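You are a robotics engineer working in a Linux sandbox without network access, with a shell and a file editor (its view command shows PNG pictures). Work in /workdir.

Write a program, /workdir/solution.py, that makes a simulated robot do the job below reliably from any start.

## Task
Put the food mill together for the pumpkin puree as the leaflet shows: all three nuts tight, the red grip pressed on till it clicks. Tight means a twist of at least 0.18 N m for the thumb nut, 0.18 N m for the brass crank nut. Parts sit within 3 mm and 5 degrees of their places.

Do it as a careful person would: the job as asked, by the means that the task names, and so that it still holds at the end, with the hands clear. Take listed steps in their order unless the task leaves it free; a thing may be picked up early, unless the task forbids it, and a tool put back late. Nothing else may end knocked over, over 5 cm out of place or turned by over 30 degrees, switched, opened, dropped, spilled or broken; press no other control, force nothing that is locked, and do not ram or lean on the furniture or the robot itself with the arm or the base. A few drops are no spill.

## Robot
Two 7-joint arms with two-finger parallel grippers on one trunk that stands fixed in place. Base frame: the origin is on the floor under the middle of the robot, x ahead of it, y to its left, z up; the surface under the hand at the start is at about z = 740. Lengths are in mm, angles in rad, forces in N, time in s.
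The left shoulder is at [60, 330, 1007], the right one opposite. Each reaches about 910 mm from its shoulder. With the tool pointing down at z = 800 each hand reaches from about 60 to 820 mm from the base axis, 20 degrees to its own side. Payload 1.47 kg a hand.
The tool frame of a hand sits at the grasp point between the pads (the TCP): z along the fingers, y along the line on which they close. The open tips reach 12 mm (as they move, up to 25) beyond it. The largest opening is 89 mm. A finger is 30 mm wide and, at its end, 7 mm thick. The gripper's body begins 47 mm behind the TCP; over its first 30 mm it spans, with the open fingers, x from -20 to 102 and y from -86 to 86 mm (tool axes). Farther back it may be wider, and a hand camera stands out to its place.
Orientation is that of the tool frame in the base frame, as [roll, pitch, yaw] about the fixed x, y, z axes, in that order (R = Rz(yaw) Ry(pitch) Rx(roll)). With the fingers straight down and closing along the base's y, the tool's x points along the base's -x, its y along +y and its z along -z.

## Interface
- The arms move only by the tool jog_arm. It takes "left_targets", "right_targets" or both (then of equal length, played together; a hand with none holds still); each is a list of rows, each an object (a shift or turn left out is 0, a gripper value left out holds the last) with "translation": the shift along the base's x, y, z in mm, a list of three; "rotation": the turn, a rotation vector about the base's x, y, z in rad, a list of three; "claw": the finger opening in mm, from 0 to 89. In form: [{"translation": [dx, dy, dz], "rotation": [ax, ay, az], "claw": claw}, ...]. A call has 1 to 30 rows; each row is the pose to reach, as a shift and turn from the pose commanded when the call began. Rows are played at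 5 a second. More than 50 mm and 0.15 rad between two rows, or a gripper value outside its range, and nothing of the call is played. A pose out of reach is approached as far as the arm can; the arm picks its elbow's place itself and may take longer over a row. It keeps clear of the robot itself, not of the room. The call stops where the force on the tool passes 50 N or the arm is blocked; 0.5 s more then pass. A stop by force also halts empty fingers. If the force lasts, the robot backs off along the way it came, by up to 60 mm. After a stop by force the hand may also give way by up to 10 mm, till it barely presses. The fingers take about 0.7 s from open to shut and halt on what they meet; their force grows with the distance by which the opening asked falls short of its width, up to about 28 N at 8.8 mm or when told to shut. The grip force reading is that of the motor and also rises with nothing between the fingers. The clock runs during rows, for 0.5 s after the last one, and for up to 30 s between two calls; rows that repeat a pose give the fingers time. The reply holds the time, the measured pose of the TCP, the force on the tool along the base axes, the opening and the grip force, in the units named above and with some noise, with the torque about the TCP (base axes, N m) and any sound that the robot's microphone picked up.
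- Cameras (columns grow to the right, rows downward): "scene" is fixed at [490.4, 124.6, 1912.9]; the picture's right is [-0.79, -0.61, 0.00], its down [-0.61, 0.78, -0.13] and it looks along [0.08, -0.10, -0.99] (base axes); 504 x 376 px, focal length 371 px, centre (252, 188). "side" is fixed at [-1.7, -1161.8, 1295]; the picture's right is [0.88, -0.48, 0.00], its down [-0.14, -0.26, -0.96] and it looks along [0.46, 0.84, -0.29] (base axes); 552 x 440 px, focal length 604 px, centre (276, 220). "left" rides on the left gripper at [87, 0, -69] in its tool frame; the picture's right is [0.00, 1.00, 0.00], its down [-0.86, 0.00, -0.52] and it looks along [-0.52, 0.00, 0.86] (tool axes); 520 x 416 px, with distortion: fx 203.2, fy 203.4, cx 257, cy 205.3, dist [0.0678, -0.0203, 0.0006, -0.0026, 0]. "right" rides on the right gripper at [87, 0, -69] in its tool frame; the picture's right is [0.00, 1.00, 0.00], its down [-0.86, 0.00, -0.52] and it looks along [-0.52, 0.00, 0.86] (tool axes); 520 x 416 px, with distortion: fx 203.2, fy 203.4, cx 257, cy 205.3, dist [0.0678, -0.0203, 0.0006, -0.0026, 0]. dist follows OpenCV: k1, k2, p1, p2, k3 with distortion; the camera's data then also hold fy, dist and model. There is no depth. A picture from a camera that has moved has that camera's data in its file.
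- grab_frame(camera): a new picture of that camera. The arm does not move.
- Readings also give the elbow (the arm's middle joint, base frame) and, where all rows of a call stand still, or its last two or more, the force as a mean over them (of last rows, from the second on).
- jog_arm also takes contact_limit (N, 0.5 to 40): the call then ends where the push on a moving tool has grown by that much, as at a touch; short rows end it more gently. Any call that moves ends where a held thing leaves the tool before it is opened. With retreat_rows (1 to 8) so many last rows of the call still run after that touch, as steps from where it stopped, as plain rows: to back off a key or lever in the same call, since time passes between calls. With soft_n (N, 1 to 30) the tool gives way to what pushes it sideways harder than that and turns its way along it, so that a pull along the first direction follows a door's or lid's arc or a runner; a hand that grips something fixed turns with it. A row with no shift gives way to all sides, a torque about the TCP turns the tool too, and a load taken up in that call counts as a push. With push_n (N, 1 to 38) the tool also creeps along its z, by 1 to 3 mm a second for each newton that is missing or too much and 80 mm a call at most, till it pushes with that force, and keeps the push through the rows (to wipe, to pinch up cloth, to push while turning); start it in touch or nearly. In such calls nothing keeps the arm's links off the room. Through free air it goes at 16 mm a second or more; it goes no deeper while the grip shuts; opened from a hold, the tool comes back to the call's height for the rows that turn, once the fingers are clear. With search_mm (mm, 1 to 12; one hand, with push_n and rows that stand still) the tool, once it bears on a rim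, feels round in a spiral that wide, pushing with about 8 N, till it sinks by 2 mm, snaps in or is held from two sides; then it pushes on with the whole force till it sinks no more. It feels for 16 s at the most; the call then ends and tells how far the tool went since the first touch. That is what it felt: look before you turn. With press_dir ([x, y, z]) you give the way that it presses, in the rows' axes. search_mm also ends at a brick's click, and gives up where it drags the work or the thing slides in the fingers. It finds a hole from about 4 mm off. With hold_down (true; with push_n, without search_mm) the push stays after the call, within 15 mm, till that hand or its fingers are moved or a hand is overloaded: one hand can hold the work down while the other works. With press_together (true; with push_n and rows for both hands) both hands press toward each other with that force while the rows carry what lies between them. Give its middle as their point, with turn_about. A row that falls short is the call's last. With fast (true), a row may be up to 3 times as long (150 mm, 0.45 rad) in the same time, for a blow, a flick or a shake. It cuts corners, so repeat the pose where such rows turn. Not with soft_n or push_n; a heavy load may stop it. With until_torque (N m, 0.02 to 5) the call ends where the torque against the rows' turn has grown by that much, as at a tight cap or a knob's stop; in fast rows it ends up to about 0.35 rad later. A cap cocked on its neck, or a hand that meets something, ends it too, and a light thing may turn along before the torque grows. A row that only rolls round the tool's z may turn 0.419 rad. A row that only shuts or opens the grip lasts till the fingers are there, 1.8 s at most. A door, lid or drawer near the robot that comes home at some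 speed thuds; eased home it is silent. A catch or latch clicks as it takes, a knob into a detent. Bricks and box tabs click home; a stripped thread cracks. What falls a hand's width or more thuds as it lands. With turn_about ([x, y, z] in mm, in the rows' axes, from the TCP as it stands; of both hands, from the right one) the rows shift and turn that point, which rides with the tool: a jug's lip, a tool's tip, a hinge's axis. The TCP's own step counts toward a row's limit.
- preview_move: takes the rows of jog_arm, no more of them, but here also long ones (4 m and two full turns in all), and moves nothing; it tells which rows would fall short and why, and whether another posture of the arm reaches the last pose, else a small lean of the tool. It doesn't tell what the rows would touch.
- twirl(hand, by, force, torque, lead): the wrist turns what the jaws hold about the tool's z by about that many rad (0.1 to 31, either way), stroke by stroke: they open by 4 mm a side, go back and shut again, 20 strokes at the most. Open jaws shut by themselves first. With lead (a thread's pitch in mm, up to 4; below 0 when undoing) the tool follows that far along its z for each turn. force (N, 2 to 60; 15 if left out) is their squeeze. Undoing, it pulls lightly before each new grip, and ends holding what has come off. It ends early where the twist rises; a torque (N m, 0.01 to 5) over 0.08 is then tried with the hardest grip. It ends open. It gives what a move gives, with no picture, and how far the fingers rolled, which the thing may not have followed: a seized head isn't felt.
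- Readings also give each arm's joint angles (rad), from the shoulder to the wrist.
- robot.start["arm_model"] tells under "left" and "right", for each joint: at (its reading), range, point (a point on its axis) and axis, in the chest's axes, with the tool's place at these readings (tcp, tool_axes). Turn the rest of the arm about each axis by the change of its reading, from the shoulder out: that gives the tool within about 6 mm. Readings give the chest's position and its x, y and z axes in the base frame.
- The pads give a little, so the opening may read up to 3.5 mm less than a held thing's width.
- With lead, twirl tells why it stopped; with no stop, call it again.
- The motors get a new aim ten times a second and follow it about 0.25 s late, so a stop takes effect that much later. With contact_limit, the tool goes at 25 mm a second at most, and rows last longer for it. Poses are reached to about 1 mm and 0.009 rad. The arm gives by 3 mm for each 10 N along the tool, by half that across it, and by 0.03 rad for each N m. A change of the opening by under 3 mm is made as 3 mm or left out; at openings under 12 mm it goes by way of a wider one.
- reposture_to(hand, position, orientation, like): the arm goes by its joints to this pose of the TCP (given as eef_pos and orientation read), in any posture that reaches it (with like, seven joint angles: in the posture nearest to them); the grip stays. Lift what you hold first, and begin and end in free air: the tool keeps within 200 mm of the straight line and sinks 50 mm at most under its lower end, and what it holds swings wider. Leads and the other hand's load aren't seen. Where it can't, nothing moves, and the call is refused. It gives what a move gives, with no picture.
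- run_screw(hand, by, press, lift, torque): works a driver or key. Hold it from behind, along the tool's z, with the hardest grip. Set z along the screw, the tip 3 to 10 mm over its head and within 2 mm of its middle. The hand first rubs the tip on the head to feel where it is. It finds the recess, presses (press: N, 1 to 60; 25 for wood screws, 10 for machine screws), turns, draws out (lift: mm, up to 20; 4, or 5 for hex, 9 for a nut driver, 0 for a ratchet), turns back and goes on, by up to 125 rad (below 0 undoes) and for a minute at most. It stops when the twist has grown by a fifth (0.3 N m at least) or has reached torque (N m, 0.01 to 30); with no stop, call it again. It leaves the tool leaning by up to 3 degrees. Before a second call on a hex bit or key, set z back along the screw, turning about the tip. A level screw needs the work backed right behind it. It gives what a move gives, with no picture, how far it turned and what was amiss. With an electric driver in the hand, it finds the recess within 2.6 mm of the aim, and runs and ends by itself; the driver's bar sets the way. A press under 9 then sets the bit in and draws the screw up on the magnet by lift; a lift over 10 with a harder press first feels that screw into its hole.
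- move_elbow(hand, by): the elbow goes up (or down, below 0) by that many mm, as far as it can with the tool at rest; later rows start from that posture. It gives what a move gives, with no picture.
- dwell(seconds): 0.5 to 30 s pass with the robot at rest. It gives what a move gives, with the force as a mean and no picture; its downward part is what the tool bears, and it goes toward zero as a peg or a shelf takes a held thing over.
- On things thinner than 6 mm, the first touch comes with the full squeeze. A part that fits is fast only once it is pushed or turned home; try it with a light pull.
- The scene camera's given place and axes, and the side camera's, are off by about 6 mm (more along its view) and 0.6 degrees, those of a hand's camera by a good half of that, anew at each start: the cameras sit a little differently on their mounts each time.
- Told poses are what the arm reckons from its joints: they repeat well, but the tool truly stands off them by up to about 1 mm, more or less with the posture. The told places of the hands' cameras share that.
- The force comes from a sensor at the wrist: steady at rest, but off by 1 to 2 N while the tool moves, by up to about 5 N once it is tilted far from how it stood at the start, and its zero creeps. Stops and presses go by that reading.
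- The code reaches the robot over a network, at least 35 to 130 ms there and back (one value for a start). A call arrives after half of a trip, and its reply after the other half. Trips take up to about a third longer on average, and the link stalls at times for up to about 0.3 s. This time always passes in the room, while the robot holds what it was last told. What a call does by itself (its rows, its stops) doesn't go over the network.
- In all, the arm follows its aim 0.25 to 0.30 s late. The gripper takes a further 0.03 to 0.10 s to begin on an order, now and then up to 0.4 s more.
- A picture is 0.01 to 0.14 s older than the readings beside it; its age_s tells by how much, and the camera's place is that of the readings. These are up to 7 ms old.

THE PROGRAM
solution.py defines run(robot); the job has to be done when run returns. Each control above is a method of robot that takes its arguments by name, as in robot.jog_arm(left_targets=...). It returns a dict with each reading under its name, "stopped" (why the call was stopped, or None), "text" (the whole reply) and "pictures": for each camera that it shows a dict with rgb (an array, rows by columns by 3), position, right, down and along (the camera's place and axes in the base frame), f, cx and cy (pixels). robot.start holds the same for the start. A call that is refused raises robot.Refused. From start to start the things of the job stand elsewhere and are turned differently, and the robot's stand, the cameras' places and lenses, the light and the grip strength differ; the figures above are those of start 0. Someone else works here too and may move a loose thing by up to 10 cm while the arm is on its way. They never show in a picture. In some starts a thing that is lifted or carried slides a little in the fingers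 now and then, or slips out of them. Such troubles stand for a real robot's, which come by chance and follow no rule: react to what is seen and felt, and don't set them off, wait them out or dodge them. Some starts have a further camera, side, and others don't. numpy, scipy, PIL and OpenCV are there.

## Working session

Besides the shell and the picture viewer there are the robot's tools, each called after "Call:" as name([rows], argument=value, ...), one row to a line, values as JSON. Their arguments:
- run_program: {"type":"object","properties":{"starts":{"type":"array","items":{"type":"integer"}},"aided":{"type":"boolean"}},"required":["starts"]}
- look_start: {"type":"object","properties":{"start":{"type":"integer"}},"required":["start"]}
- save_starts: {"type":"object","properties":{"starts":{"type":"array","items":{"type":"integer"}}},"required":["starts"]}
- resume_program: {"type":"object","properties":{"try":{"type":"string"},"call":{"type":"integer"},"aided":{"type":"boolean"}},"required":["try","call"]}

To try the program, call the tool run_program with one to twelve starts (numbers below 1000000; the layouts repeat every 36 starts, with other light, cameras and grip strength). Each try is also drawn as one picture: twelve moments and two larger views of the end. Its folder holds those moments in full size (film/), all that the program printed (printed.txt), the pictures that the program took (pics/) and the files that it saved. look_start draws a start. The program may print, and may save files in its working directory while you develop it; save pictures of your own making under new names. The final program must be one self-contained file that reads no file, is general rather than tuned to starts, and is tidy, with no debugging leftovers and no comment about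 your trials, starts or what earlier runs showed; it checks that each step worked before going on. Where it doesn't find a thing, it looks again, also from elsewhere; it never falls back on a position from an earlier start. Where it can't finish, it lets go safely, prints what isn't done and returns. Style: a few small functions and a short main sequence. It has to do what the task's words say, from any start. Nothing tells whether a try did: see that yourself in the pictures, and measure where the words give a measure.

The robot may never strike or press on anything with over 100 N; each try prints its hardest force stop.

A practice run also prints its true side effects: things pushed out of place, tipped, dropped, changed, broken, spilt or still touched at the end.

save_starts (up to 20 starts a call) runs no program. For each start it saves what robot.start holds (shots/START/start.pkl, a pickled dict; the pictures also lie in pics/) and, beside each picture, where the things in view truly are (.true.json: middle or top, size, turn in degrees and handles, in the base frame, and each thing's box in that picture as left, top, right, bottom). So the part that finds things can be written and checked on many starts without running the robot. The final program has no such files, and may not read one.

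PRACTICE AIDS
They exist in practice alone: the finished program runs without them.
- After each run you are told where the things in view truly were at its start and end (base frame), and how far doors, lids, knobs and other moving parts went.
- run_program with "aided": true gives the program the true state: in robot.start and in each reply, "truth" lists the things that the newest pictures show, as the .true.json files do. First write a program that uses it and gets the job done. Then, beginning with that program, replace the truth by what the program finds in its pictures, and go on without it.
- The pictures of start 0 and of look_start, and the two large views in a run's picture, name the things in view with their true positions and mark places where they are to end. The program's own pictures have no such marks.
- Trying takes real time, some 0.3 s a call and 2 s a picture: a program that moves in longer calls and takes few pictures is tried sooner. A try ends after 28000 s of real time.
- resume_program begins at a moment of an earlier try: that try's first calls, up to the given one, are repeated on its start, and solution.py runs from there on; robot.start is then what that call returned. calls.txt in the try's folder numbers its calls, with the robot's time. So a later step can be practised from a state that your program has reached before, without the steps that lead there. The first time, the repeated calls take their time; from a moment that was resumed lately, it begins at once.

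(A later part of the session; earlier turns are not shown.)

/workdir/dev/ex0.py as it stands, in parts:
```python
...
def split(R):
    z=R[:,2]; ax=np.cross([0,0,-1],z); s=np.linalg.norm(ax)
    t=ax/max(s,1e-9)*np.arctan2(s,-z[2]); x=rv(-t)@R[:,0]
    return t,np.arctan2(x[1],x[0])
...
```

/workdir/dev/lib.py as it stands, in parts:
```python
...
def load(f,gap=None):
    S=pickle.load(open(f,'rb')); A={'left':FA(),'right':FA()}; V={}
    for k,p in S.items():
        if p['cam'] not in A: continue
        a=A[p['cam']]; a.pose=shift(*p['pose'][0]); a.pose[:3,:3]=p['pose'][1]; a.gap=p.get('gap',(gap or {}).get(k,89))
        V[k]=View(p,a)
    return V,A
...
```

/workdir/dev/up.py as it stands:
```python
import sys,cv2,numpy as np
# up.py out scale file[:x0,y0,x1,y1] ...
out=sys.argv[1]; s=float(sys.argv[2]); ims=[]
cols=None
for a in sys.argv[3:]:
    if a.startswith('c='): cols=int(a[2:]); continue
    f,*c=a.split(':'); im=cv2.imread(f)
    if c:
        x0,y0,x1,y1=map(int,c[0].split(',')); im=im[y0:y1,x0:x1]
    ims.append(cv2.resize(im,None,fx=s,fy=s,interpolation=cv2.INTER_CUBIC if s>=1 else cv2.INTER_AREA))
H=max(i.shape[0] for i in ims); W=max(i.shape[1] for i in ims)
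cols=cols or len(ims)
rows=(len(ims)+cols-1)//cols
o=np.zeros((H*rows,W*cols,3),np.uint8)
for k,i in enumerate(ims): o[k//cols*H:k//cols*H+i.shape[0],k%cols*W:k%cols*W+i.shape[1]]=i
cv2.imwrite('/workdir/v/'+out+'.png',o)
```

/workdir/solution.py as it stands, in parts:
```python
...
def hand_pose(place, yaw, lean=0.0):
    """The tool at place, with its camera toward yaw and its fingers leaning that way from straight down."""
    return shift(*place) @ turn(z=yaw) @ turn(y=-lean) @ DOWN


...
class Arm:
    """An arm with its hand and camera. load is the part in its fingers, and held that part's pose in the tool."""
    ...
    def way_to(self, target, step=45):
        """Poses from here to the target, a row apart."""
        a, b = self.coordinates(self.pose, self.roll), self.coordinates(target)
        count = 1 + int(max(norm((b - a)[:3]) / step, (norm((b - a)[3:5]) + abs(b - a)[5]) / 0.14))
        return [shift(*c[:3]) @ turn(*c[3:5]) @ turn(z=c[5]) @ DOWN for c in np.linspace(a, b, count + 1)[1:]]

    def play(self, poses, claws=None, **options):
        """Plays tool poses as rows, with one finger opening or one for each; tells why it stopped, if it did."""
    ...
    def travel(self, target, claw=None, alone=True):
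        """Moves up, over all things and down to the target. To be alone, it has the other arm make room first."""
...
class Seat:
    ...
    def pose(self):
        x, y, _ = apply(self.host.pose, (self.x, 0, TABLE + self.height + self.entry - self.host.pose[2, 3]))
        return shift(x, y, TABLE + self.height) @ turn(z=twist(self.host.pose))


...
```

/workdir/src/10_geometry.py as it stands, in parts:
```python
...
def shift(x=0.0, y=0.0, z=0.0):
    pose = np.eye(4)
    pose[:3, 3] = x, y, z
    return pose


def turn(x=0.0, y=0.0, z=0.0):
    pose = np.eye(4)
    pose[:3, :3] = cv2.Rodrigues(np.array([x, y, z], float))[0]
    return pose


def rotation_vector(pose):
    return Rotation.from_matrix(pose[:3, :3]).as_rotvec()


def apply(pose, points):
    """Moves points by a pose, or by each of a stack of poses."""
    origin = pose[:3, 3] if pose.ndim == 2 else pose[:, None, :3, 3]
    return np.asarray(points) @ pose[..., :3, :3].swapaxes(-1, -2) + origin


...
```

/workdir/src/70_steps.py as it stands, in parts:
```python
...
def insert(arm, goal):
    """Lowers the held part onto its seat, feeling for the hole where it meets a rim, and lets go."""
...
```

View /workdir/v/a.png

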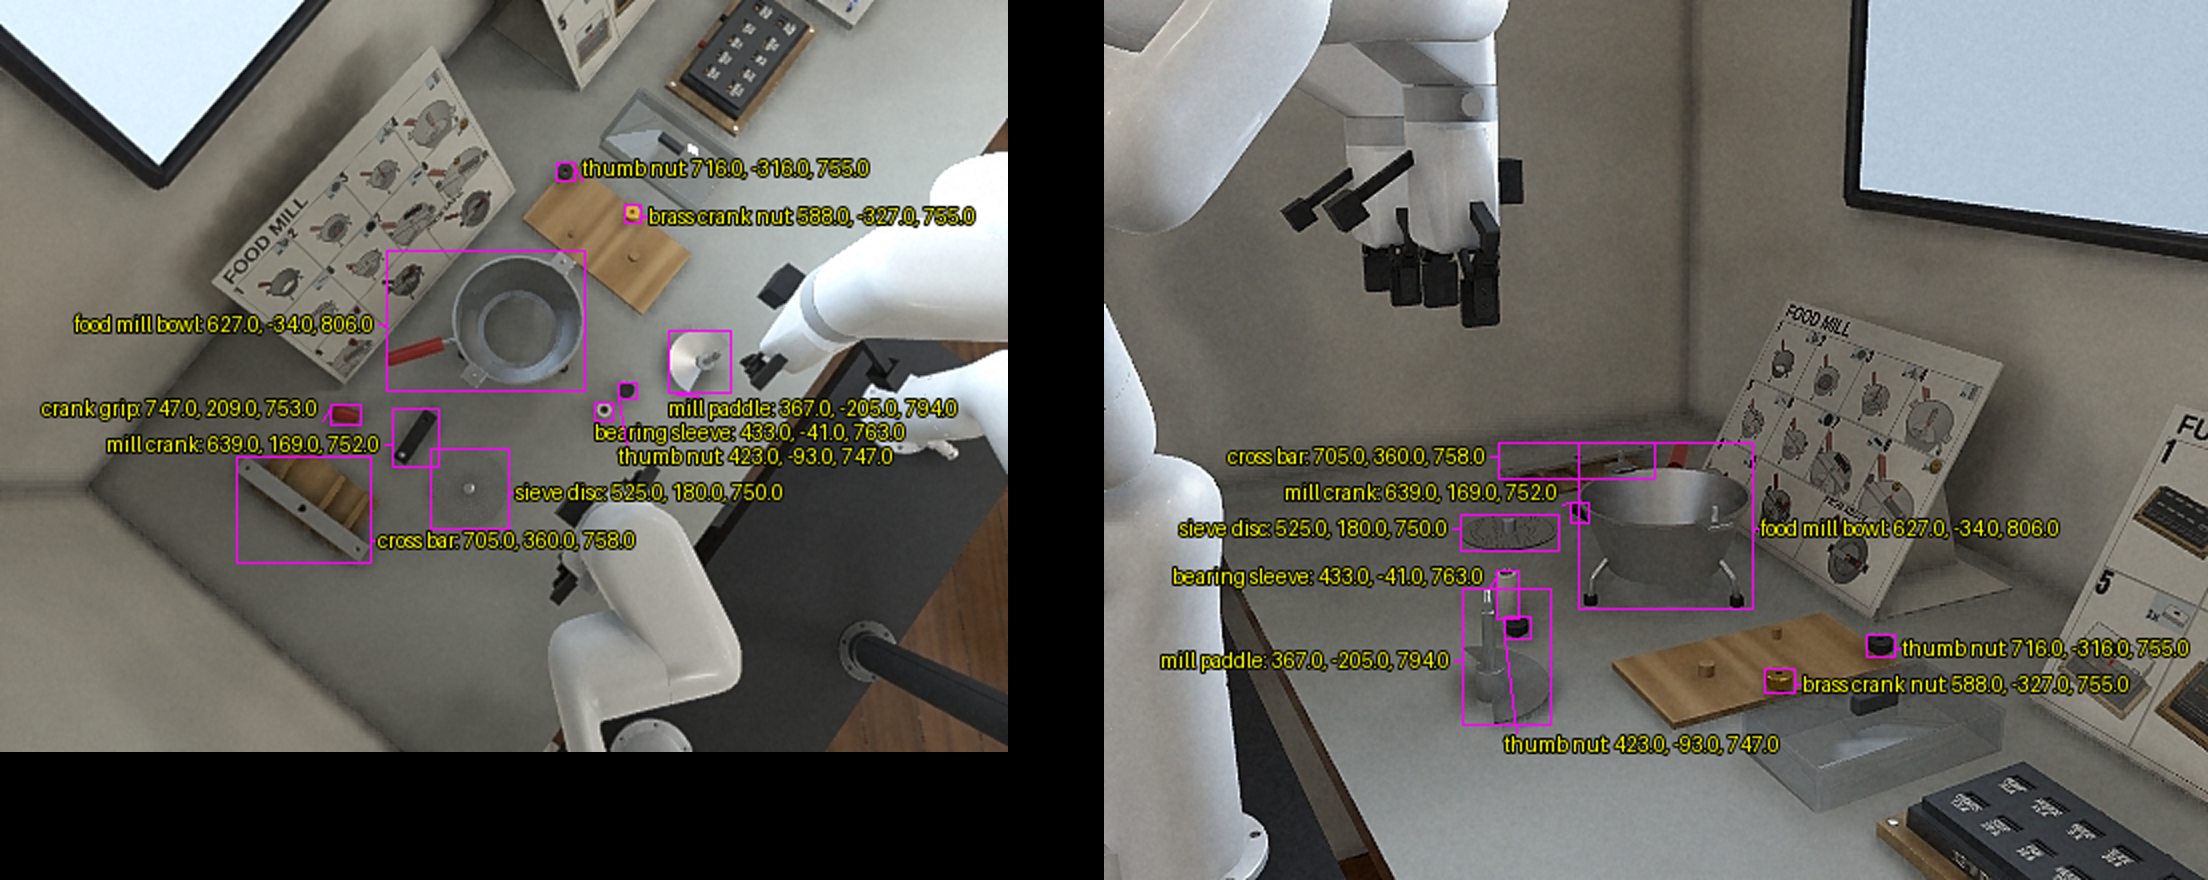

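```bash
cd /workdir; head -c 1500 runs/015_start0/calls.txt; echo; python3 - <<'E'
import pickle,numpy as np
np.set_printoptions(precision=3,suppress=True,linewidth=200)
s=pickle.load(open('shots/0/start.pkl','rb'))
print(s.keys())
for k,v in s['arm_model']['left'].items(): print(k,np.array(v))
for k,v in s['arm_model']['right'].items(): print(k,np.array(v))
print(s['text'][:3000])
for i in range(0,40):
    s=pickle.load(open(f'shots/{i}/start.pkl','rb'))
    print(i,s['left_eef_pos'],s['left_elbow'],s['right_eef_pos'],s['right_elbow'],s['chest position'])
E
cat dev/lib.py dev/truth.py
```

```text
1 6.3 s jog_arm
2 13.1 s jog_arm
3 14.0 s jog_arm
4 14.1 s grab_frame
5 17.4 s jog_arm
6 17.5 s grab_frame
7 20.3 s jog_arm
8 20.5 s grab_frame
9 23.3 s jog_arm
10 23.4 s grab_frame
11 26.8 s jog_arm
12 29.4 s jog_arm
13 29.5 s grab_frame
14 32.7 s jog_arm
15 32.9 s grab_frame
16 35.7 s jog_arm
17 35.8 s grab_frame
18 38.7 s jog_arm
19 38.8 s grab_frame
20 48.0 s jog_arm
21 48.1 s grab_frame
22 52.5 s jog_arm
23 52.7 s grab_frame
24 57.1 s jog_arm
25 57.2 s grab_frame
26 65.0 s jog_arm
27 70.1 s jog_arm
28 70.3 s grab_frame
29 74.8 s jog_arm
30 74.9 s grab_frame
31 79.3 s jog_arm
32 79.4 s grab_frame
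33 113.3 s jog_arm
34 113.5 s grab_frame
35 116.1 s jog_arm
36 118.3 s jog_arm
37 121.4 s jog_arm

dict_keys(['stopped', 'text', 'time', 'left_eef_pos', 'left_orientation', 'left_wrist_force', 'left_torque', 'left_finger_gap', 'left_grasp_force', 'left_joint angles', 'left_elbow', 'right_eef_pos', 'right_orientation', 'right_wrist_force', 'right_torque', 'right_finger_gap', 'right_grasp_force', 'right_joint angles', 'right_elbow', 'chest position', 'chest axes', 'pictures', 'arm_model'])
at [ 0.909 -0.337 -0.252  2.06  -0.084  1.408 -2.458]
range [[-3.054  3.054]
 [-2.025  2.059]
 [-3.054  3.054]
 [-0.052  3.159]
 [-3.054  3.054]
 [-1.658  3.107]
 [-3.054  3.054]]
point [[ 60.  330.    0. ]
 [ 60.  330.    0. ]
 [  0.5 406.3 276.6]
 [ 40.4 376.5 293.4]
 [316.2 160.2 314.2]
 [316.2 160.2 314.2]
 [375.1 112.2 217.2]]
axis [[ 0.     0.    -1.   ]
 [ 0.789  0.615  0.   ]
 [ 0.203 -0.26  -0.944]
 [ 0.619  0.781 -0.082]
 [-0.765  0.623  0.162]
 [ 0.632  0.775  0.   ]
 [-0.    -0.     1.   ]]
slides [False False False False False False False]
tcp [375.2 112.2  67.4]
tool_axes [[-1.  0. -0.]
 [ 0.  1.  0.]
 [ 0.  0. -1.]]
at [ 1.096 -0.575 -0.427  2.103 -0.227  1.572 -2.41 ]
range [[-3.054  3.054]
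 [-2.025  2.059]
 [-3.054  3.054]
 [-0.052  3.159]
 [-3.054  3.054]
 [-1.658  3.107]
 [-3.054  3.054]]
point [[  60.  -330.     0. ]
 [  60.  -330.     0. ]
 [ -12.8 -471.8  245.9]
 [  24.8 -446.   271.9]
 [ 291.5 -230.4  347.6]
 [ 291.5 -230.4  347.6]
 [ 348.  -179.7  250.5]]
axis [[ 0.     0.     1.   ]
 [-0.889  0.457  0.   ]
 [-0.249 -0.484  0.839]
 [-0.65   0.725  0.225]
 [ 0.745  0.668  0.001]
 [-0.668  0.745 -0.   ]
 [-0.    -0.    -1.   ]]
slides [False False False False False False False]
tcp [ 348.  -179.8  100.7]
tool_axes [[-1.  0.  0.]
 [ 0.  1. -0.]
 [-0. -0. -1.]]
time: 0.0
left_eef_pos: [375.2, 112.2, 1074.2]
left_orientation: [-3.141, 0.0, 3.141]
left_wrist_force: [0.0, 0.0, 0.0]
left_torque: [0.0, 0.0, 0.0]
left_finger_gap: 88.8
left_grasp_force: 0.0
left_joint angles: [0.909, -0.337, -0.253, 2.059, -0.084, 1.408, -2.457]
left_elbow: [40.0, 377.1, 1300.1]
right_eef_pos: [348.1, -179.9, 1107.7]
right_orientation: [-3.141, 0.0, 3.141]
right_wrist_force: [0.0, 0.0, 0.0]
right_torque: [0.0, 0.0, 0.0]
right_finger_gap: 88.8
right_grasp_force: 0.1
right_joint angles: [1.096, -0.576, -0.428, 2.103, -0.227, 1.573, -2.41]
right_elbow: [24.7, -446.0, 1279.0]
chest position: [0.2, -0.0, 1007.0]
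chest axes: [[1.0, 0.0, 0.0], [0.0, 1.0, 0.0], [0.0, 0.0, 1.0]]
0 [375.2, 112.2, 1074.2] [40.0, 377.1, 1300.1] [348.1, -179.9, 1107.7] [24.7, -446.0, 1279.0] [0.2, -0.0, 1007.0]
1 [368.4, 131.2, 1117.2] [35.0, 387.9, 1298.0] [394.5, -241.6, 1052.0] [53.9, -494.9, 1254.9] [0.2, -0.0, 1007.1]
2 [423.7, 186.4, 1057.3] [36.0, 365.9, 1300.9] [348.0, -608.3, 1110.1] [52.1, -306.1, 1304.1] [-0.1, -0.0, 1007.0]
3 [421.5, 190.9, 1066.7] [32.9, 367.8, 1301.1] [362.3, -148.3, 1153.1] [44.2, -407.8, 1294.1] [0.0, -0.0, 1007.0]
4 [423.8, 185.6, 1044.4] [37.0, 366.1, 1302.1] [412.0, -212.1, 1066.2] [72.1, -466.0, 1270.9] [0.2, -0.0, 1006.7]
5 [335.1, 202.7, 1124.1] [27.0, 474.1, 1266.0] [379.2, -571.8, 1121.1] [50.0, -309.0, 1303.9] [-0.0, -0.1, 1006.9]
6 [366.9, 136.8, 1090.1] [31.8, 397.1, 1296.1] [342.2, -190.7, 1153.2] [30.9, -449.8, 1277.8] [-0.0, 0.1, 1007.1]
7 [381.5, 88.8, 1069.3] [50.0, 358.0, 1303.1] [404.9, -361.8, 1074.1] [24.1, -180.9, 1261.9] [-0.0, -0.0, 1007.2]
8 [376.7, 108.2, 1141.6] [46.9, 363.1, 1303.1] [379.2, -264.9, 1084.3] [43.0, -509.0, 1244.2] [0.1, 0.2, 1006.8]
9 [358.6, 158.0, 1128.7] [35.1, 419.9, 1289.9] [369.8, -128.2, 1126.4] [43.1, -390.9, 1298.0] [-0.1, -0.1, 1007.2]
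10 [435.2, 157.7, 1058.8] [89.0, 406.9, 1293.0] [349.8, -175.9, 1106.5] [28.0, -445.1, 1280.0] [0.1, -0.1, 1007.0]
11 [444.0, 129.1, 1045.1] [74.9, 344.0, 1304.1] [337.5, -199.2, 1126.1] [20.1, -462.1, 1271.1] [0.0, 0.0, 1006.9]
12 [405.8, 222.2, 1061.8] [11.0, 384.8, 1295.2] [360.8, -152.3, 1107.5] [28.1, -412.1, 1291.1] [-0.1, 0.0, 1006.9]
13 [436.0, 154.1, 1059.9] [90.1, 402.0, 1294.1] [394.9, -241.1, 1113.7] [60.9, -483.9, 1261.9] [-0.0, -0.3, 1007.0]
14 [401.0, 230.6, 1115.0] [83.9, 491.0, 1256.0] [370.1, -127.3, 1102.9] [40.9, -394.0, 1296.9] [-0.1, 0.0, 1007.0]
15 [372.2, 121.8, 1093.4] [23.9, 367.0, 1300.0] [421.2, -191.6, 1071.8] [81.9, -446.9, 1280.1] [0.1, 0.1, 1007.0]
16 [319.4, 28.4, 1139.3] [33.1, 333.0, 1303.0] [432.2, -314.2, 1054.6] [30.1, -178.0, 1260.9] [-0.0, 0.0, 1006.6]
17 [414.1, 207.2, 1068.9] [22.0, 376.0, 1299.0] [357.9, -158.6, 1111.7] [33.0, -425.0, 1288.2] [-0.0, -0.2, 1007.2]
18 [438.8, 148.2, 1057.6] [61.0, 347.9, 1304.0] [433.1, -162.4, 1067.7] [76.2, -394.9, 1297.0] [-0.0, 0.1, 1007.1]
19 [420.6, 192.6, 1043.7] [32.0, 369.9, 1301.1] [359.4, -155.3, 1140.3] [41.1, -419.1, 1289.8] [0.1, 0.1, 1007.1]
20 [317.5, 42.8, 1153.1] [35.0, 344.0, 1303.1] [379.2, -265.0, 1122.9] [49.2, -500.0, 1251.1] [-0.1, -0.1, 1007.0]
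21 [371.9, 122.5, 1091.2] [27.0, 371.1, 1300.0] [424.3, -324.3, 1062.3] [27.8, -175.0, 1259.0] [0.0, -0.1, 1007.1]
22 [415.4, 202.9, 1049.2] [86.1, 471.0, 1268.2] [367.9, -133.2, 1152.1] [43.9, -387.9, 1298.0] [-0.1, 0.1, 1007.0]
23 [371.1, 124.6, 1148.2] [41.9, 376.2, 1301.0] [344.2, -187.1, 1124.0] [23.2, -450.2, 1277.2] [-0.0, -0.1, 1007.0]
24 [374.3, 113.9, 1121.9] [43.0, 372.0, 1301.1] [417.2, -200.8, 1060.0] [78.0, -458.0, 1275.3] [-0.1, -0.0, 1007.0]
25 [378.6, 101.0, 1078.8] [45.0, 367.0, 1302.2] [336.1, -201.4, 1149.8] [25.0, -458.9, 1273.1] [0.2, 0.0, 1007.0]
26 [430.0, 172.0, 1054.0] [44.1, 356.0, 1302.9] [435.4, -157.8, 1064.8] [90.1, -408.0, 1293.0] [0.1, -0.2, 1007.0]
27 [374.7, 112.2, 1138.4] [45.0, 367.9, 1302.1] [348.0, -179.7, 1124.9] [28.1, -443.9, 1280.0] [-0.0, -0.1, 1006.9]
28 [370.5, 127.4, 1142.3] [40.0, 379.2, 1300.0] [391.1, -246.3, 1098.5] [56.0, -492.0, 1257.0] [-0.1, 0.2, 1007.0]
29 [319.2, 25.2, 1139.2] [39.9, 335.0, 1304.2] [388.9, -308.2, 1062.5] [7.1, -488.9, 1253.1] [-0.1, 0.0, 1006.9]
30 [379.1, 95.7, 1068.1] [37.0, 351.1, 1302.8] [333.0, -205.8, 1118.1] [15.1, -468.9, 1267.2] [-0.1, -0.1, 1007.1]
31 [372.5, 119.2, 1130.5] [29.8, 361.0, 1301.1] [415.9, -203.5, 1059.4] [75.9, -460.1, 1274.1] [0.1, 0.1, 1007.1]
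32 [378.6, 102.6, 1078.8] [34.2, 354.0, 1303.1] [388.1, -251.6, 1052.4] [46.9, -503.0, 1249.0] [0.1, 0.1, 1007.0]
33 [378.5, 101.0, 1131.4] [48.9, 359.9, 1303.0] [395.0, -240.5, 1047.2] [55.2, -493.9, 1255.0] [0.0, 0.0, 1007.0]
34 [373.3, 117.4, 1139.6] [33.0, 358.0, 1302.0] [441.1, -242.4, 1104.4] [113.0, -491.8, 1251.0] [0.1, 0.2, 1006.9]
35 [359.2, 153.8, 1145.1] [42.9, 417.9, 1291.1] [339.1, -197.5, 1119.3] [19.0, -459.1, 1272.0] [0.1, 0.1, 1007.0]
36 [372.0, 123.8, 1072.4] [22.1, 368.0, 1299.9] [414.7, -284.9, 1057.6] [83.0, -538.2, 1218.9] [0.1, -0.2, 1006.9]
37 [372.8, 119.5, 1147.9] [33.9, 358.0, 1302.1] [315.9, -231.9, 1148.4] [7.1, -481.9, 1257.1] [0.1, -0.1, 1007.0]
38 [357.5, 159.1, 1117.4] [33.9, 424.0, 1287.8] [348.2, -608.6, 1049.5] [35.0, -317.4, 1303.0] [-0.0, 0.3, 1006.9]
39 [423.6, 185.3, 1051.8] [54.0, 398.9, 1295.9] [344.1, -612.3, 1105.7] [31.9, -325.0, 1303.0] [-0.2, 0.1, 1006.9]
import sys,glob,pickle,time,types
sys.path.insert(0,'/workdir/dev')
exec(''.join(open(f).read() for f in sorted(glob.glob('/workdir/src/[1-8]*.py'))))
np.set_printoptions(precision=2,suppress=True,linewidth=200)
from truth import things
def fake(): return types.SimpleNamespace(camera_error=np.eye(4),gap=89,pose=None)
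class FA:
    def __init__(s): s.camera_error=np.eye(4); s.gap=89
def load(f,gap=None):
    S=pickle.load(open(f,'rb')); A={'left':FA(),'right':FA()}; V={}
    for k,p in S.items():
        if p['cam'] not in A: continue
        a=A[p['cam']]; a.pose=shift(*p['pose'][0]); a.pose[:3,:3]=p['pose'][1]; a.gap=p.get('gap',(gap or {}).get(k,89))
        V[k]=View(p,a)
    return V,A
def overlay(v,items,size=None,out=400,others=(),full=False):
    us=[v.project(apply(M,shown_edges(t,M,v,[o for o in others if o is not t])[:,:3])) for t,M in items]; u=np.vstack(us)
    im=v.lens['rgb'][...,::-1].copy()
    if full:
        s=full; A=np.array([[s,0,(s-1)/2],[0,s,(s-1)/2]],float); sz=(int(520*s),int(416*s))
        im[(v.clear==0)&(cv2.dilate(v.clear,np.ones((3,3)))>0)]=(255,0,0)
    else:
        c=v.project(apply(items[0][1],items[0][0].middle)); size=size or (np.abs(u-c).max()*2+16 if len(u) else 60); s=out/size; sz=(out,out)
        A=np.array([[s,0,out/2-c[0]*s],[0,s,out/2-c[1]*s]])
    im=cv2.warpAffine(im,A,sz,flags=cv2.INTER_CUBIC)
    for q in u*s+A[:,2]: cv2.circle(im,tuple(np.round(q*8).astype(int)),6 if full else 9,(0,255,0),-1,cv2.LINE_AA,3)
    return im
def sheet(ims,cols,name='a'):
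    ims=list(ims)+[ims[0]*0]*(-len(ims)%cols)
    cv2.imwrite(f'/workdir/v/{name}.png',np.vstack([np.hstack(ims[i:i+cols]) for i in range(0,len(ims),cols)]))
def true_bowl(s):
    t=[t for t in things(s) if t['name']=='food mill bowl'][0]
    return shift(*t['centre'][:2],740)@turn(z=radians(t['yaw']))@shift(25.5,-11)
def show(M): return '%s rv%s'%(M[:3,3],np.degrees(rotation_vector(M)))
import json,os
def things(s):
    th={}
    for c in ['scene','left','right','side']:
        f=f'/workdir/shots/{s}/pics/000_{c}.true.json'
        if not os.path.exists(f): continue
        for t in json.load(open(f))['things']:
            th[(t['name'],tuple(t['centre']))]=t
    return [th[k] for k in sorted(th)]
```

```bash
cd /workdir; python3 dev/up.py a 1.3 c=3 runs/015_start0/film/09_79s.png runs/015_start0/film/10_121s.png runs/015_start0/film/11_122s.png runs/015_start1/film/1[01]*.png runs/015_start4/film/11*.png
```

```text
(no output)
```

View /workdir/v/a.png

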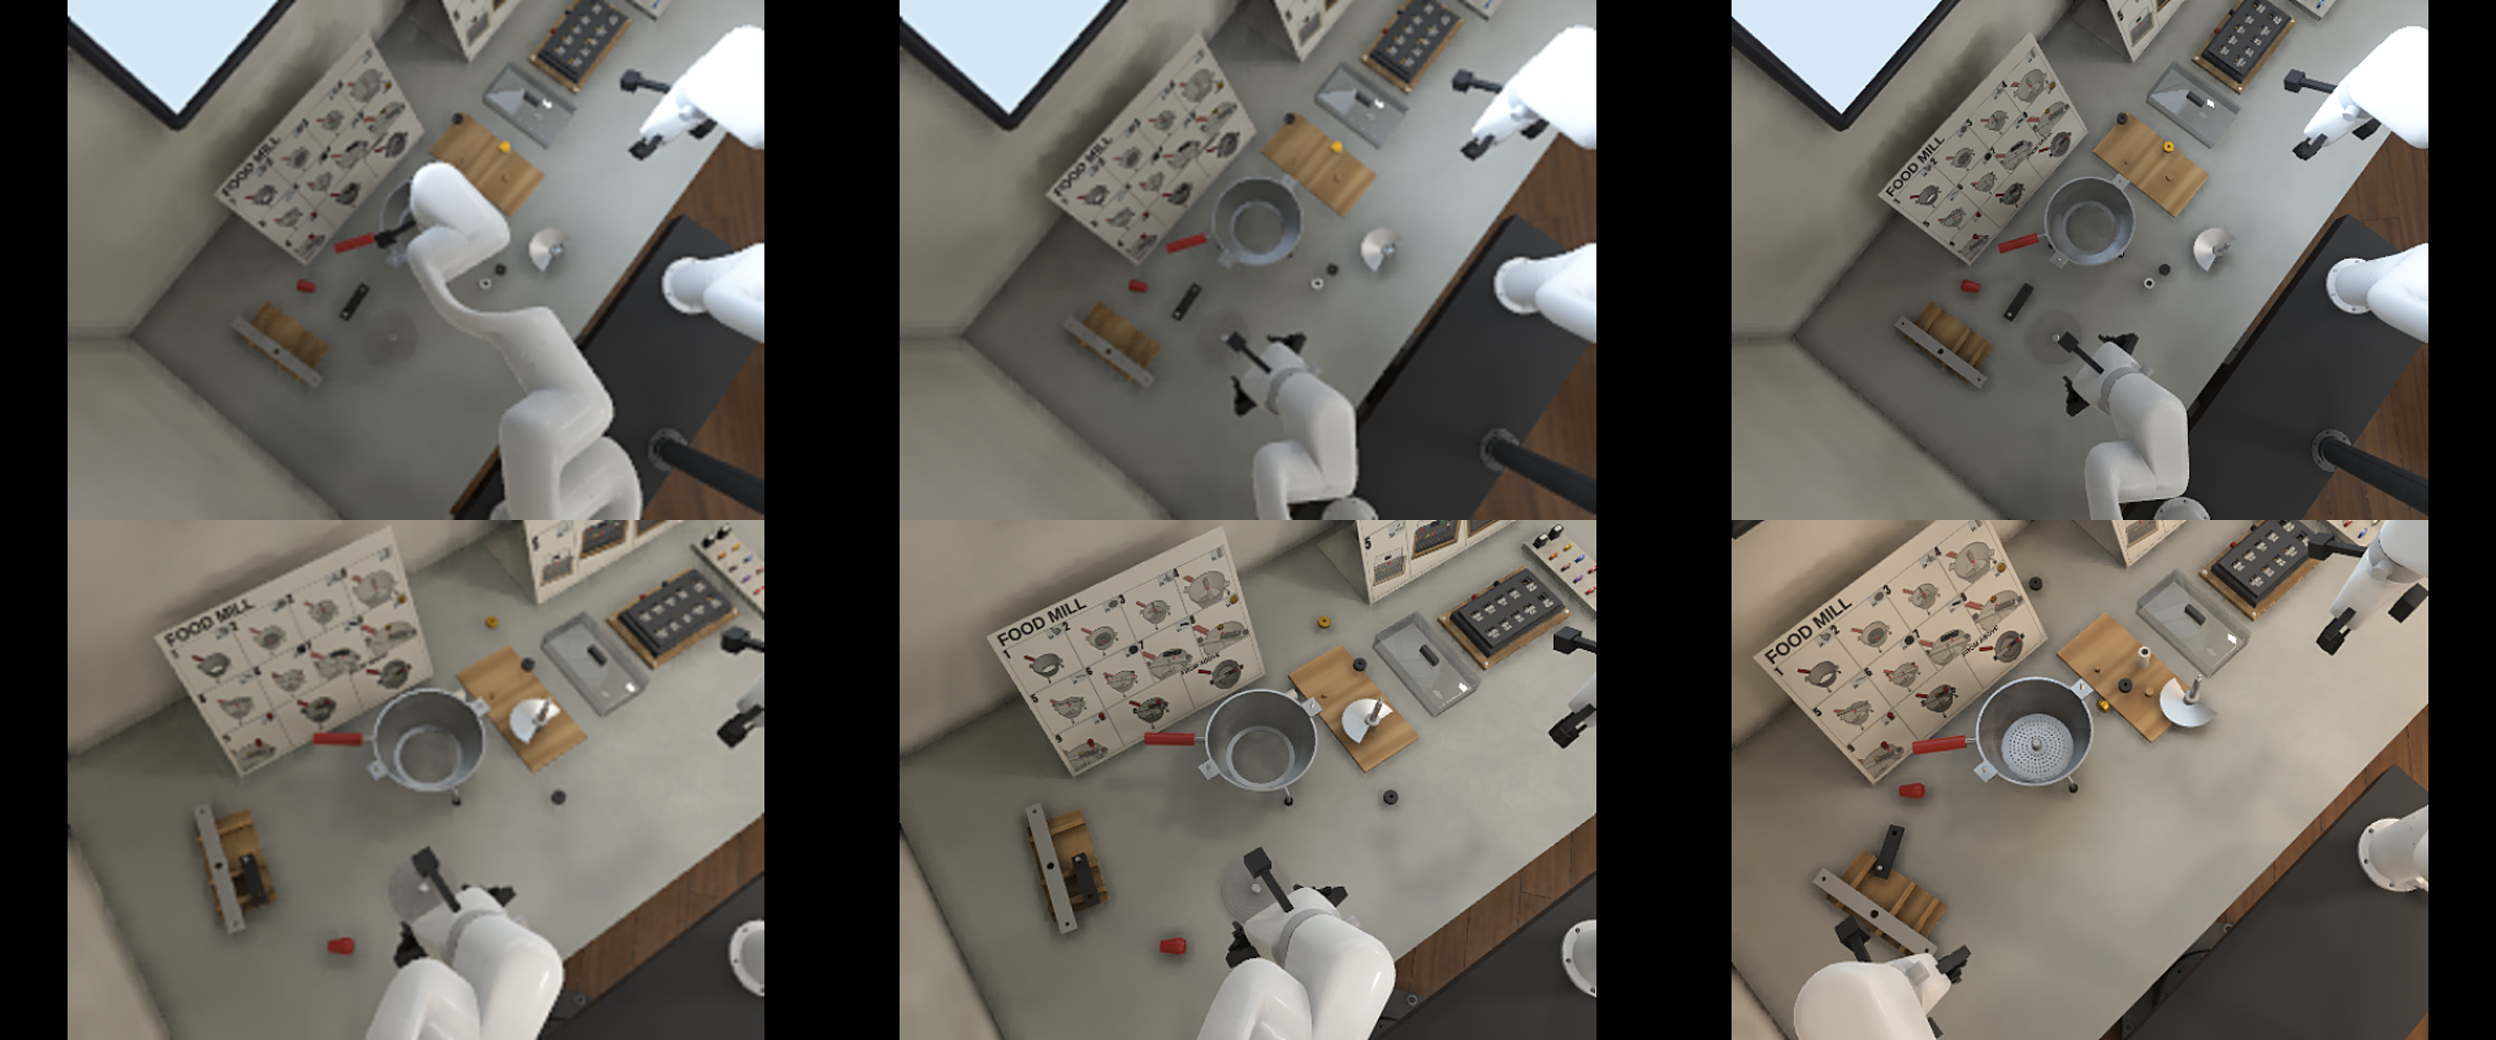

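```bash
cd /workdir; cat > dev/fk.py <<'E'
import sys; sys.path.insert(0,'/workdir/dev')
from lib import *
from scipy.optimize import least_squares
S=pickle.load(open('/workdir/shots/0/start.pkl','rb'))
def chain(side,q):
    m=S['arm_model'][side]; T=shift(*S['chest position']); out=[]
    for a,p,q0,qq in zip(m['axis'],m['point'],m['at'],q):
        T=T@shift(*p)@turn(*np.array(a)*(qq-q0))@shift(*-np.array(p)); out.append(T)
    tool=shift(*m['tcp']); tool[:3,:3]=np.array(m['tool_axes']).T
    return out,T@tool
def ik(side,pose,q5,q0):
    def f(q):
        t=chain(side,q)[1]; return np.r_[(t-pose)[:3,3],300*rotation_vector(t@inv(pose)),300*(q[4]-q5)]
    return least_squares(f,q0).x
if __name__=='__main__':
    m=S['arm_model']['left']
    for p,rpy,q in [((455.5,100.8,930),(179.9,-25.6,0),(-.8,.7,1.2)),((454.5,158.4,929.1),(-179.6,-25.7,-.9),(-.9,.6,1.1)),((442.8,168,972.9),(-176.1,-23.6,-4.7),(-.7,.8,.9)),((369.5,413.1,1019.8),(180,0,0),(-.3,1.3,0)),((500,90,1000),(180,-26.7,0),(-.4,.7,.8)),((670,400,1000),(180,-30,0),(.2,.5,-.2))]:
        P=shift(*p); P[:3,:3]=Rotation.from_euler('xyz',rpy,degrees=True).as_matrix()
        qq=ik('left',P,q[0],np.r_[.5,-.3,-.2,2,q]); c,t=chain('left',qq)
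        E=apply(c[3],m['point'][3]); W=apply(c[5],m['point'][5]); ax=c[3][:3,:3]@m['axis'][3]; a5=c[4][:3,:3]@m['axis'][4]; a6=c[5][:3,:3]@m['axis'][5]
        print(p,qq,'elbow',E,'wrist',W,'ax4',ax,'ax5',a5,'ax6',a6)
E
python3 dev/fk.py; grep -h "leant\|blocked" runs/015_start*/log.txt | cut -c1-230 | head -20
```

```text
(455.5, 100.8, 930) [ 1.41 -0.28 -0.8   2.47 -0.8   0.63  1.19] elbow [  90.03  380.53 1298.87] wrist [ 323.75  171.84 1140.41] ax4 [ 0.58  0.79 -0.2 ] ax5 [-0.54  0.55  0.63] ax6 [0.84 0.37 0.4 ]
(454.5, 158.4, 929.1) [ 1.28 -0.42 -0.8   2.57 -0.9   0.65  1.12] elbow [  70.82  424.4  1289.15] wrist [ 318.84  227.32 1137.73] ax4 [ 0.48  0.83 -0.29] ax5 [-0.57  0.55  0.61] ax6 [0.82 0.42 0.39]
(442.8, 168, 972.9) [ 1.08 -0.48 -0.55  2.52 -0.7   0.8   0.91] elbow [  38.52  427.74 1287.37] wrist [ 303.9   222.57 1183.62] ax4 [ 0.53  0.81 -0.24] ax5 [-0.65  0.58  0.49] ax6 [0.75 0.55 0.35]
(369.5, 413.1, 1019.8) [ 0.39 -0.64 -0.51  2.38 -0.3   1.35  0.04] elbow [ -57.31  405.39 1269.94] wrist [ 293.63  415.82 1266.61] ax4 [-0.03  0.96 -0.29] ax5 [-0.97  0.03  0.22] ax6 [ 0.04  1.   -0.  ]
(500, 90, 1000) [ 0.58 -0.17 -0.    2.27 -0.4   0.68  0.84] elbow [  63.17  328.34 1304.69] wrist [ 343.96  146.65 1197.79] ax4 [ 0.54  0.84 -0.  ] ax5 [-0.72  0.47  0.51] ax6 [0.67 0.67 0.33]
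(670, 400, 1000) [ 0.12  0.15 -0.25  1.98  0.2   0.51 -0.27] elbow [ 154.02  332.05 1289.53] wrist [ 483.24  379.68 1177.16] ax4 [-0.13  0.99  0.04] ax5 [-0.84 -0.13  0.52] ax6 [-0.23  0.96 -0.13]
  35 t116 w249    . l 9  [454.5 158.4 929.1] [-179.6  -25.7   -0.9] F [0.0, 0.0, -0.1] T [0.0, -0.01, 0.02] g 88.8 q [-0.9  0.6  1.1] ['the left forearm leant on something, up to 55 N', 'hardest press of base, trunk or arm so far:
  35 t116 w249    FAILED in locate the left hand fell short (stopped in row 6 (left hand): the arm was blocked (forearm on something outside); the commanded pose is now the measured one)
  36 t118 w251   . l 12  [451.1 159.7 953.9] [-178.4  -25.1   -2.3] F [0.0, -0.4, -0.3] T [0.06, -0.03, 0.04] g 88.8 q [-0.8  0.7  1. ] ['the left forearm leant on something, up to 70 N', 'hardest press of base, trunk or arm so fa
  36 t118 w251   FAILED in mount the left hand fell short (stopped in row 4 (left hand): the arm was blocked (forearm on something outside); the commanded pose is now the measured one)
  37 t121 w254  . l 12  [442.8 168.  972.9] [-176.1  -23.6   -4.7] F [-0.2, -0.4, -0.2] T [0.07, -0.05, 0.04] g 88.8 q [-0.7  0.8  0.9] ['the left forearm leant on something, up to 105 N', 'hardest press of base, trunk or arm so f
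<run_path>.Failed: the left hand fell short (stopped in row 4 (left hand): the arm was blocked (forearm on something outside); the commanded pose is now the measured one)
  35 t116 w246    . l 9  [404.5 103.6 930.1] [-179.6  -26.1   -0.8] F [0.3, -0.1, 0.3] T [0.01, 0.07, 0.01] g 88.8 q [-1.   0.8  1.4] ['the left forearm leant on something, up to 85 N', 'hardest press of base, trunk or arm so far:
  35 t116 w246    FAILED in locate the left hand fell short (stopped in row 7 (left hand): the arm was blocked (forearm on something outside); the commanded pose is now the measured one)
  36 t118 w248   . l 13  [399.5 106.5 952.2] [-178.3  -25.8   -2.6] F [0.2, 0.1, 0.7] T [-0.02, 0.07, -0.01] g 88.8 q [-0.9  0.9  1.3] ['the left forearm leant on something, up to 82 N', 'hardest press of base, trunk or arm so far
  36 t118 w248   FAILED in mount the left hand fell short (stopped in row 4 (left hand): the arm was blocked (forearm on something outside); the commanded pose is now the measured one)
  37 t120 w250  . l 12  [396.6 108.5 971.3] [-177.5  -25.4   -3.5] F [0.0, 0.1, 0.6] T [-0.02, 0.04, -0.01] g 88.8 q [-0.8  0.9  1.2] ['the left forearm leant on something, up to 52 N', 'hardest press of base, trunk or arm so far:
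<run_path>.Failed: the left hand fell short (stopped in row 4 (left hand): the arm was blocked; the commanded pose is now the measured one)
  50 t143 w293    . l 18  [ 431.   300.9 1003.5] [178.9  -2.5  -8.3] F [-0.3, 0.5, 0.7] T [-0.07, -0.03, -0.01] g 88.8 q [-0.5  1.3  0.4] ['the left forearm leant on something, up to 37 N', 'stopped in row 14 (left hand): the arm 
  50 t143 w293    FAILED in locate the left hand fell short (stopped in row 14 (left hand): the arm was blocked; the commanded pose is now the measured one)
  51 t146 w297   . l 8  [ 416.5  325.7 1018.7] [179.5  -2.3  -6.8] F [-0.6, 1.0, 0.5] T [-0.15, -0.08, -0.01] g 88.8 q [-0.5  1.3  0.3] ['the left forearm leant on something, up to 40 N', 'stopped in row 5 (left hand): the arm was
  51 t146 w297   FAILED in mount the left hand fell short (stopped in row 5 (left hand): the arm was blocked; the commanded pose is now the measured one)
  52 t148 w299  . l 8  [ 396.   360.  1018.3] [179.9  -1.2  -4. ] F [-0.6, 0.7, 0.5] T [-0.1, -0.09, 0.0] g 88.8 q [-0.5  1.4  0.3] ['the left forearm leant on something, up to 51 N', 'hardest press of base, trunk or arm so far: 5
<run_path>.Failed: the left hand fell short (stopped in row 5 (left hand): the arm was blocked (forearm on something outside); the commanded pose is now the measured one)
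  33 t110 w240    . l 16  [ 378.5  400.8 1020.5] [-179.9   -0.7    2. ] F [0.0, -0.4, 0.0] T [0.05, 0.01, 0.01] g 88.8 q [-0.6  1.6  0.5] ['the left forearm leant on something, up to 44 N', 'hardest press of base, trunk or arm so 
  33 t110 w240    FAILED in locate the left hand fell short (stopped in row 15 (left hand): the arm was blocked; the commanded pose is now the measured one)
```

```bash
cd /workdir; cat > dev/ex2.py <<'E'


from scipy.optimize import least_squares
def forward(arm, q):
    m=arm.robot.start['arm_model'][arm.side]; T=shift(*arm.robot.start['chest position']); out=[]
    for a,p,q0,qq in zip(m['axis'],m['point'],m['at'],q):
        T=T@shift(*p)@turn(*np.array(a)*(qq-q0))@shift(*-np.array(p)); out.append(T)
    tool=shift(*m['tcp']); tool[:3,:3]=np.array(m['tool_axes']).T
    return T@tool, apply(out[3],m['point'][3])
def ik(arm,pose,ey,q0):
    def f(q):
        t,e=forward(arm,q); return np.r_[(t-pose)[:3,3],300*rotation_vector(t@inv(pose)),0.2*(e[1]-ey),0.3*(q-q0)]
    return least_squares(f,q0).x
import time
np.set_printoptions(precision=2, suppress=True, linewidth=250)
def run(robot):
    LOG=open('log.txt','w'); t0=time.time()
    arms = left, right = Arm(robot, 'left'), Arm(robot, 'right')
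    left.other, right.other = right, left
    rd=Arm.read
    def read(arm,o):
        rd(arm,o); arm.q=np.array(o[arm.side+'_joint angles']); arm.elbow=np.array(o[arm.side+'_elbow'])
        extra = [l[:300] for l in o['text'].split('\n') if l and not l.startswith(('left_', 'right_', 'chest', 'time', 'stops so', 'left joints', 'right joints', 'truth'))]
        print('t%.1f w%.1f'%(o['time'],time.time()-t0),arm.side,arm.pose[:3,3],np.degrees(o[arm.side+'_orientation']),'q',arm.q,'E',arm.elbow,extra or '',file=LOG,flush=True)
    Arm.read=read
    left.read(robot.start)
    def say(s): print('#',s,file=LOG,flush=True)
    def rep(pose,ey,q0=None):
        q=ik(left,pose,ey,left.q if q0 is None else np.array(q0)); say('reposture like %s'%q)
        try: left.read(robot.reposture_to(hand='left',position=pose[:3,3].tolist(),orientation=Rotation.from_matrix(pose[:3,:3]).as_euler('xyz').tolist(),like=q.tolist()))
        except robot.Refused as e: say('refused %s'%e)
    def go(p,yaw=0,lean=0,n=4):
        say('go %s %s %s'%(p,yaw,lean)); w=left.way_to(hand_pose(p,yaw,lean))
        for i in range(0,len(w),n):
            if left.play(w[i:i+n]) or left.elbow[1]>400: raise Failed
    def el(by):
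        say('elbow %s'%by); left.read(robot.move_elbow(hand='left',by=by))
    right.travel(right.home,89,False)
    try:
        el(100)
        rep(hand_pose((420,250,1020),0),250,[0,-.5,0,2.2,0,1.3,0])
        left.play([left.pose]*10); left.read(robot.dwell(seconds=3))
        go((455,100,930),0,.45); go((455,260,930),0,.45); go((670,380,1000),0,.5); go((584,-38,965),-2.3); go((584,-38,965),1.1); go((455,100,930),0,.45); go((455,260,930),0,.45)
        el(-20); el(100); el(-20)
        rep(left.pose,230)
        go((370,330,1020)); go((600,50,950),-.4)
        for k in range(3):
            go((600,50,950),1.8,0,30); go((600,50,950),-2.6,0,30)
        go((370,330,1020))
    except Failed: say('stop')
E
cat src/[1-8]*.py dev/ex2.py > solution.py
```

```text
(no output)
```

Call:
run_program(starts=[0])

```text
start 0: the program ran to its end; ended at 112 s after 47 calls; force stops 0; side effects: none; picture: runs/016_start0/film.png
truly, at the start (base frame, mm): food mill bowl middle [627.0, -34.0, 806.0], turned -90.0 degrees; sieve disc middle [525.0, 180.0, 750.0], turned -105.0 degrees; mill paddle middle [367.0, -205.0, 794.0], turned -109.0 degrees; bearing sleeve middle [433.0, -41.0, 763.0], turned 40.0 degrees; cross bar middle [705.0, 360.0, 758.0], turned 3.0 degrees; mill crank middle [639.0, 169.0, 752.0], turned 95.0 degrees; thumb nut middle [716.0, -316.0, 755.0], turned -76.0 degrees; thumb nut middle [423.0, -93.0, 747.0], turned -55.0 degrees; brass crank nut middle [588.0, -327.0, 755.0], turned -39.0 degrees; crank grip middle [747.0, 209.0, 753.0], turned -154.0 degrees
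truly, at the end (base frame, mm): food mill bowl middle [627.0, -34.0, 806.0], turned -90.0 degrees; sieve disc middle [525.0, 180.0, 750.0], turned -105.0 degrees; mill paddle middle [367.0, -205.0, 794.0], turned -109.0 degrees; bearing sleeve middle [433.0, -41.0, 763.0], turned 40.0 degrees; cross bar middle [705.0, 360.0, 758.0], turned 3.0 degrees; mill crank middle [639.0, 169.0, 752.0], turned 95.0 degrees; thumb nut middle [716.0, -316.0, 755.0], turned -76.0 degrees; thumb nut middle [423.0, -93.0, 747.0], turned -55.0 degrees; brass crank nut middle [588.0, -327.0, 755.0], turned -39.0 degrees; crank grip middle [747.0, 209.0, 753.0], turned -154.0 degrees; clear panel cover middle [605.0, -445.0, 768.0], turned 0.0 degrees; ribbed rest middle [706.0, 335.0, 747.0], turned -87.0 degrees; mill parts board middle [598.0, -275.0, 750.0], turned -92.0 degrees; leaflet middle [867.0, -41.0, 873.0], turned -93.0 degrees
```

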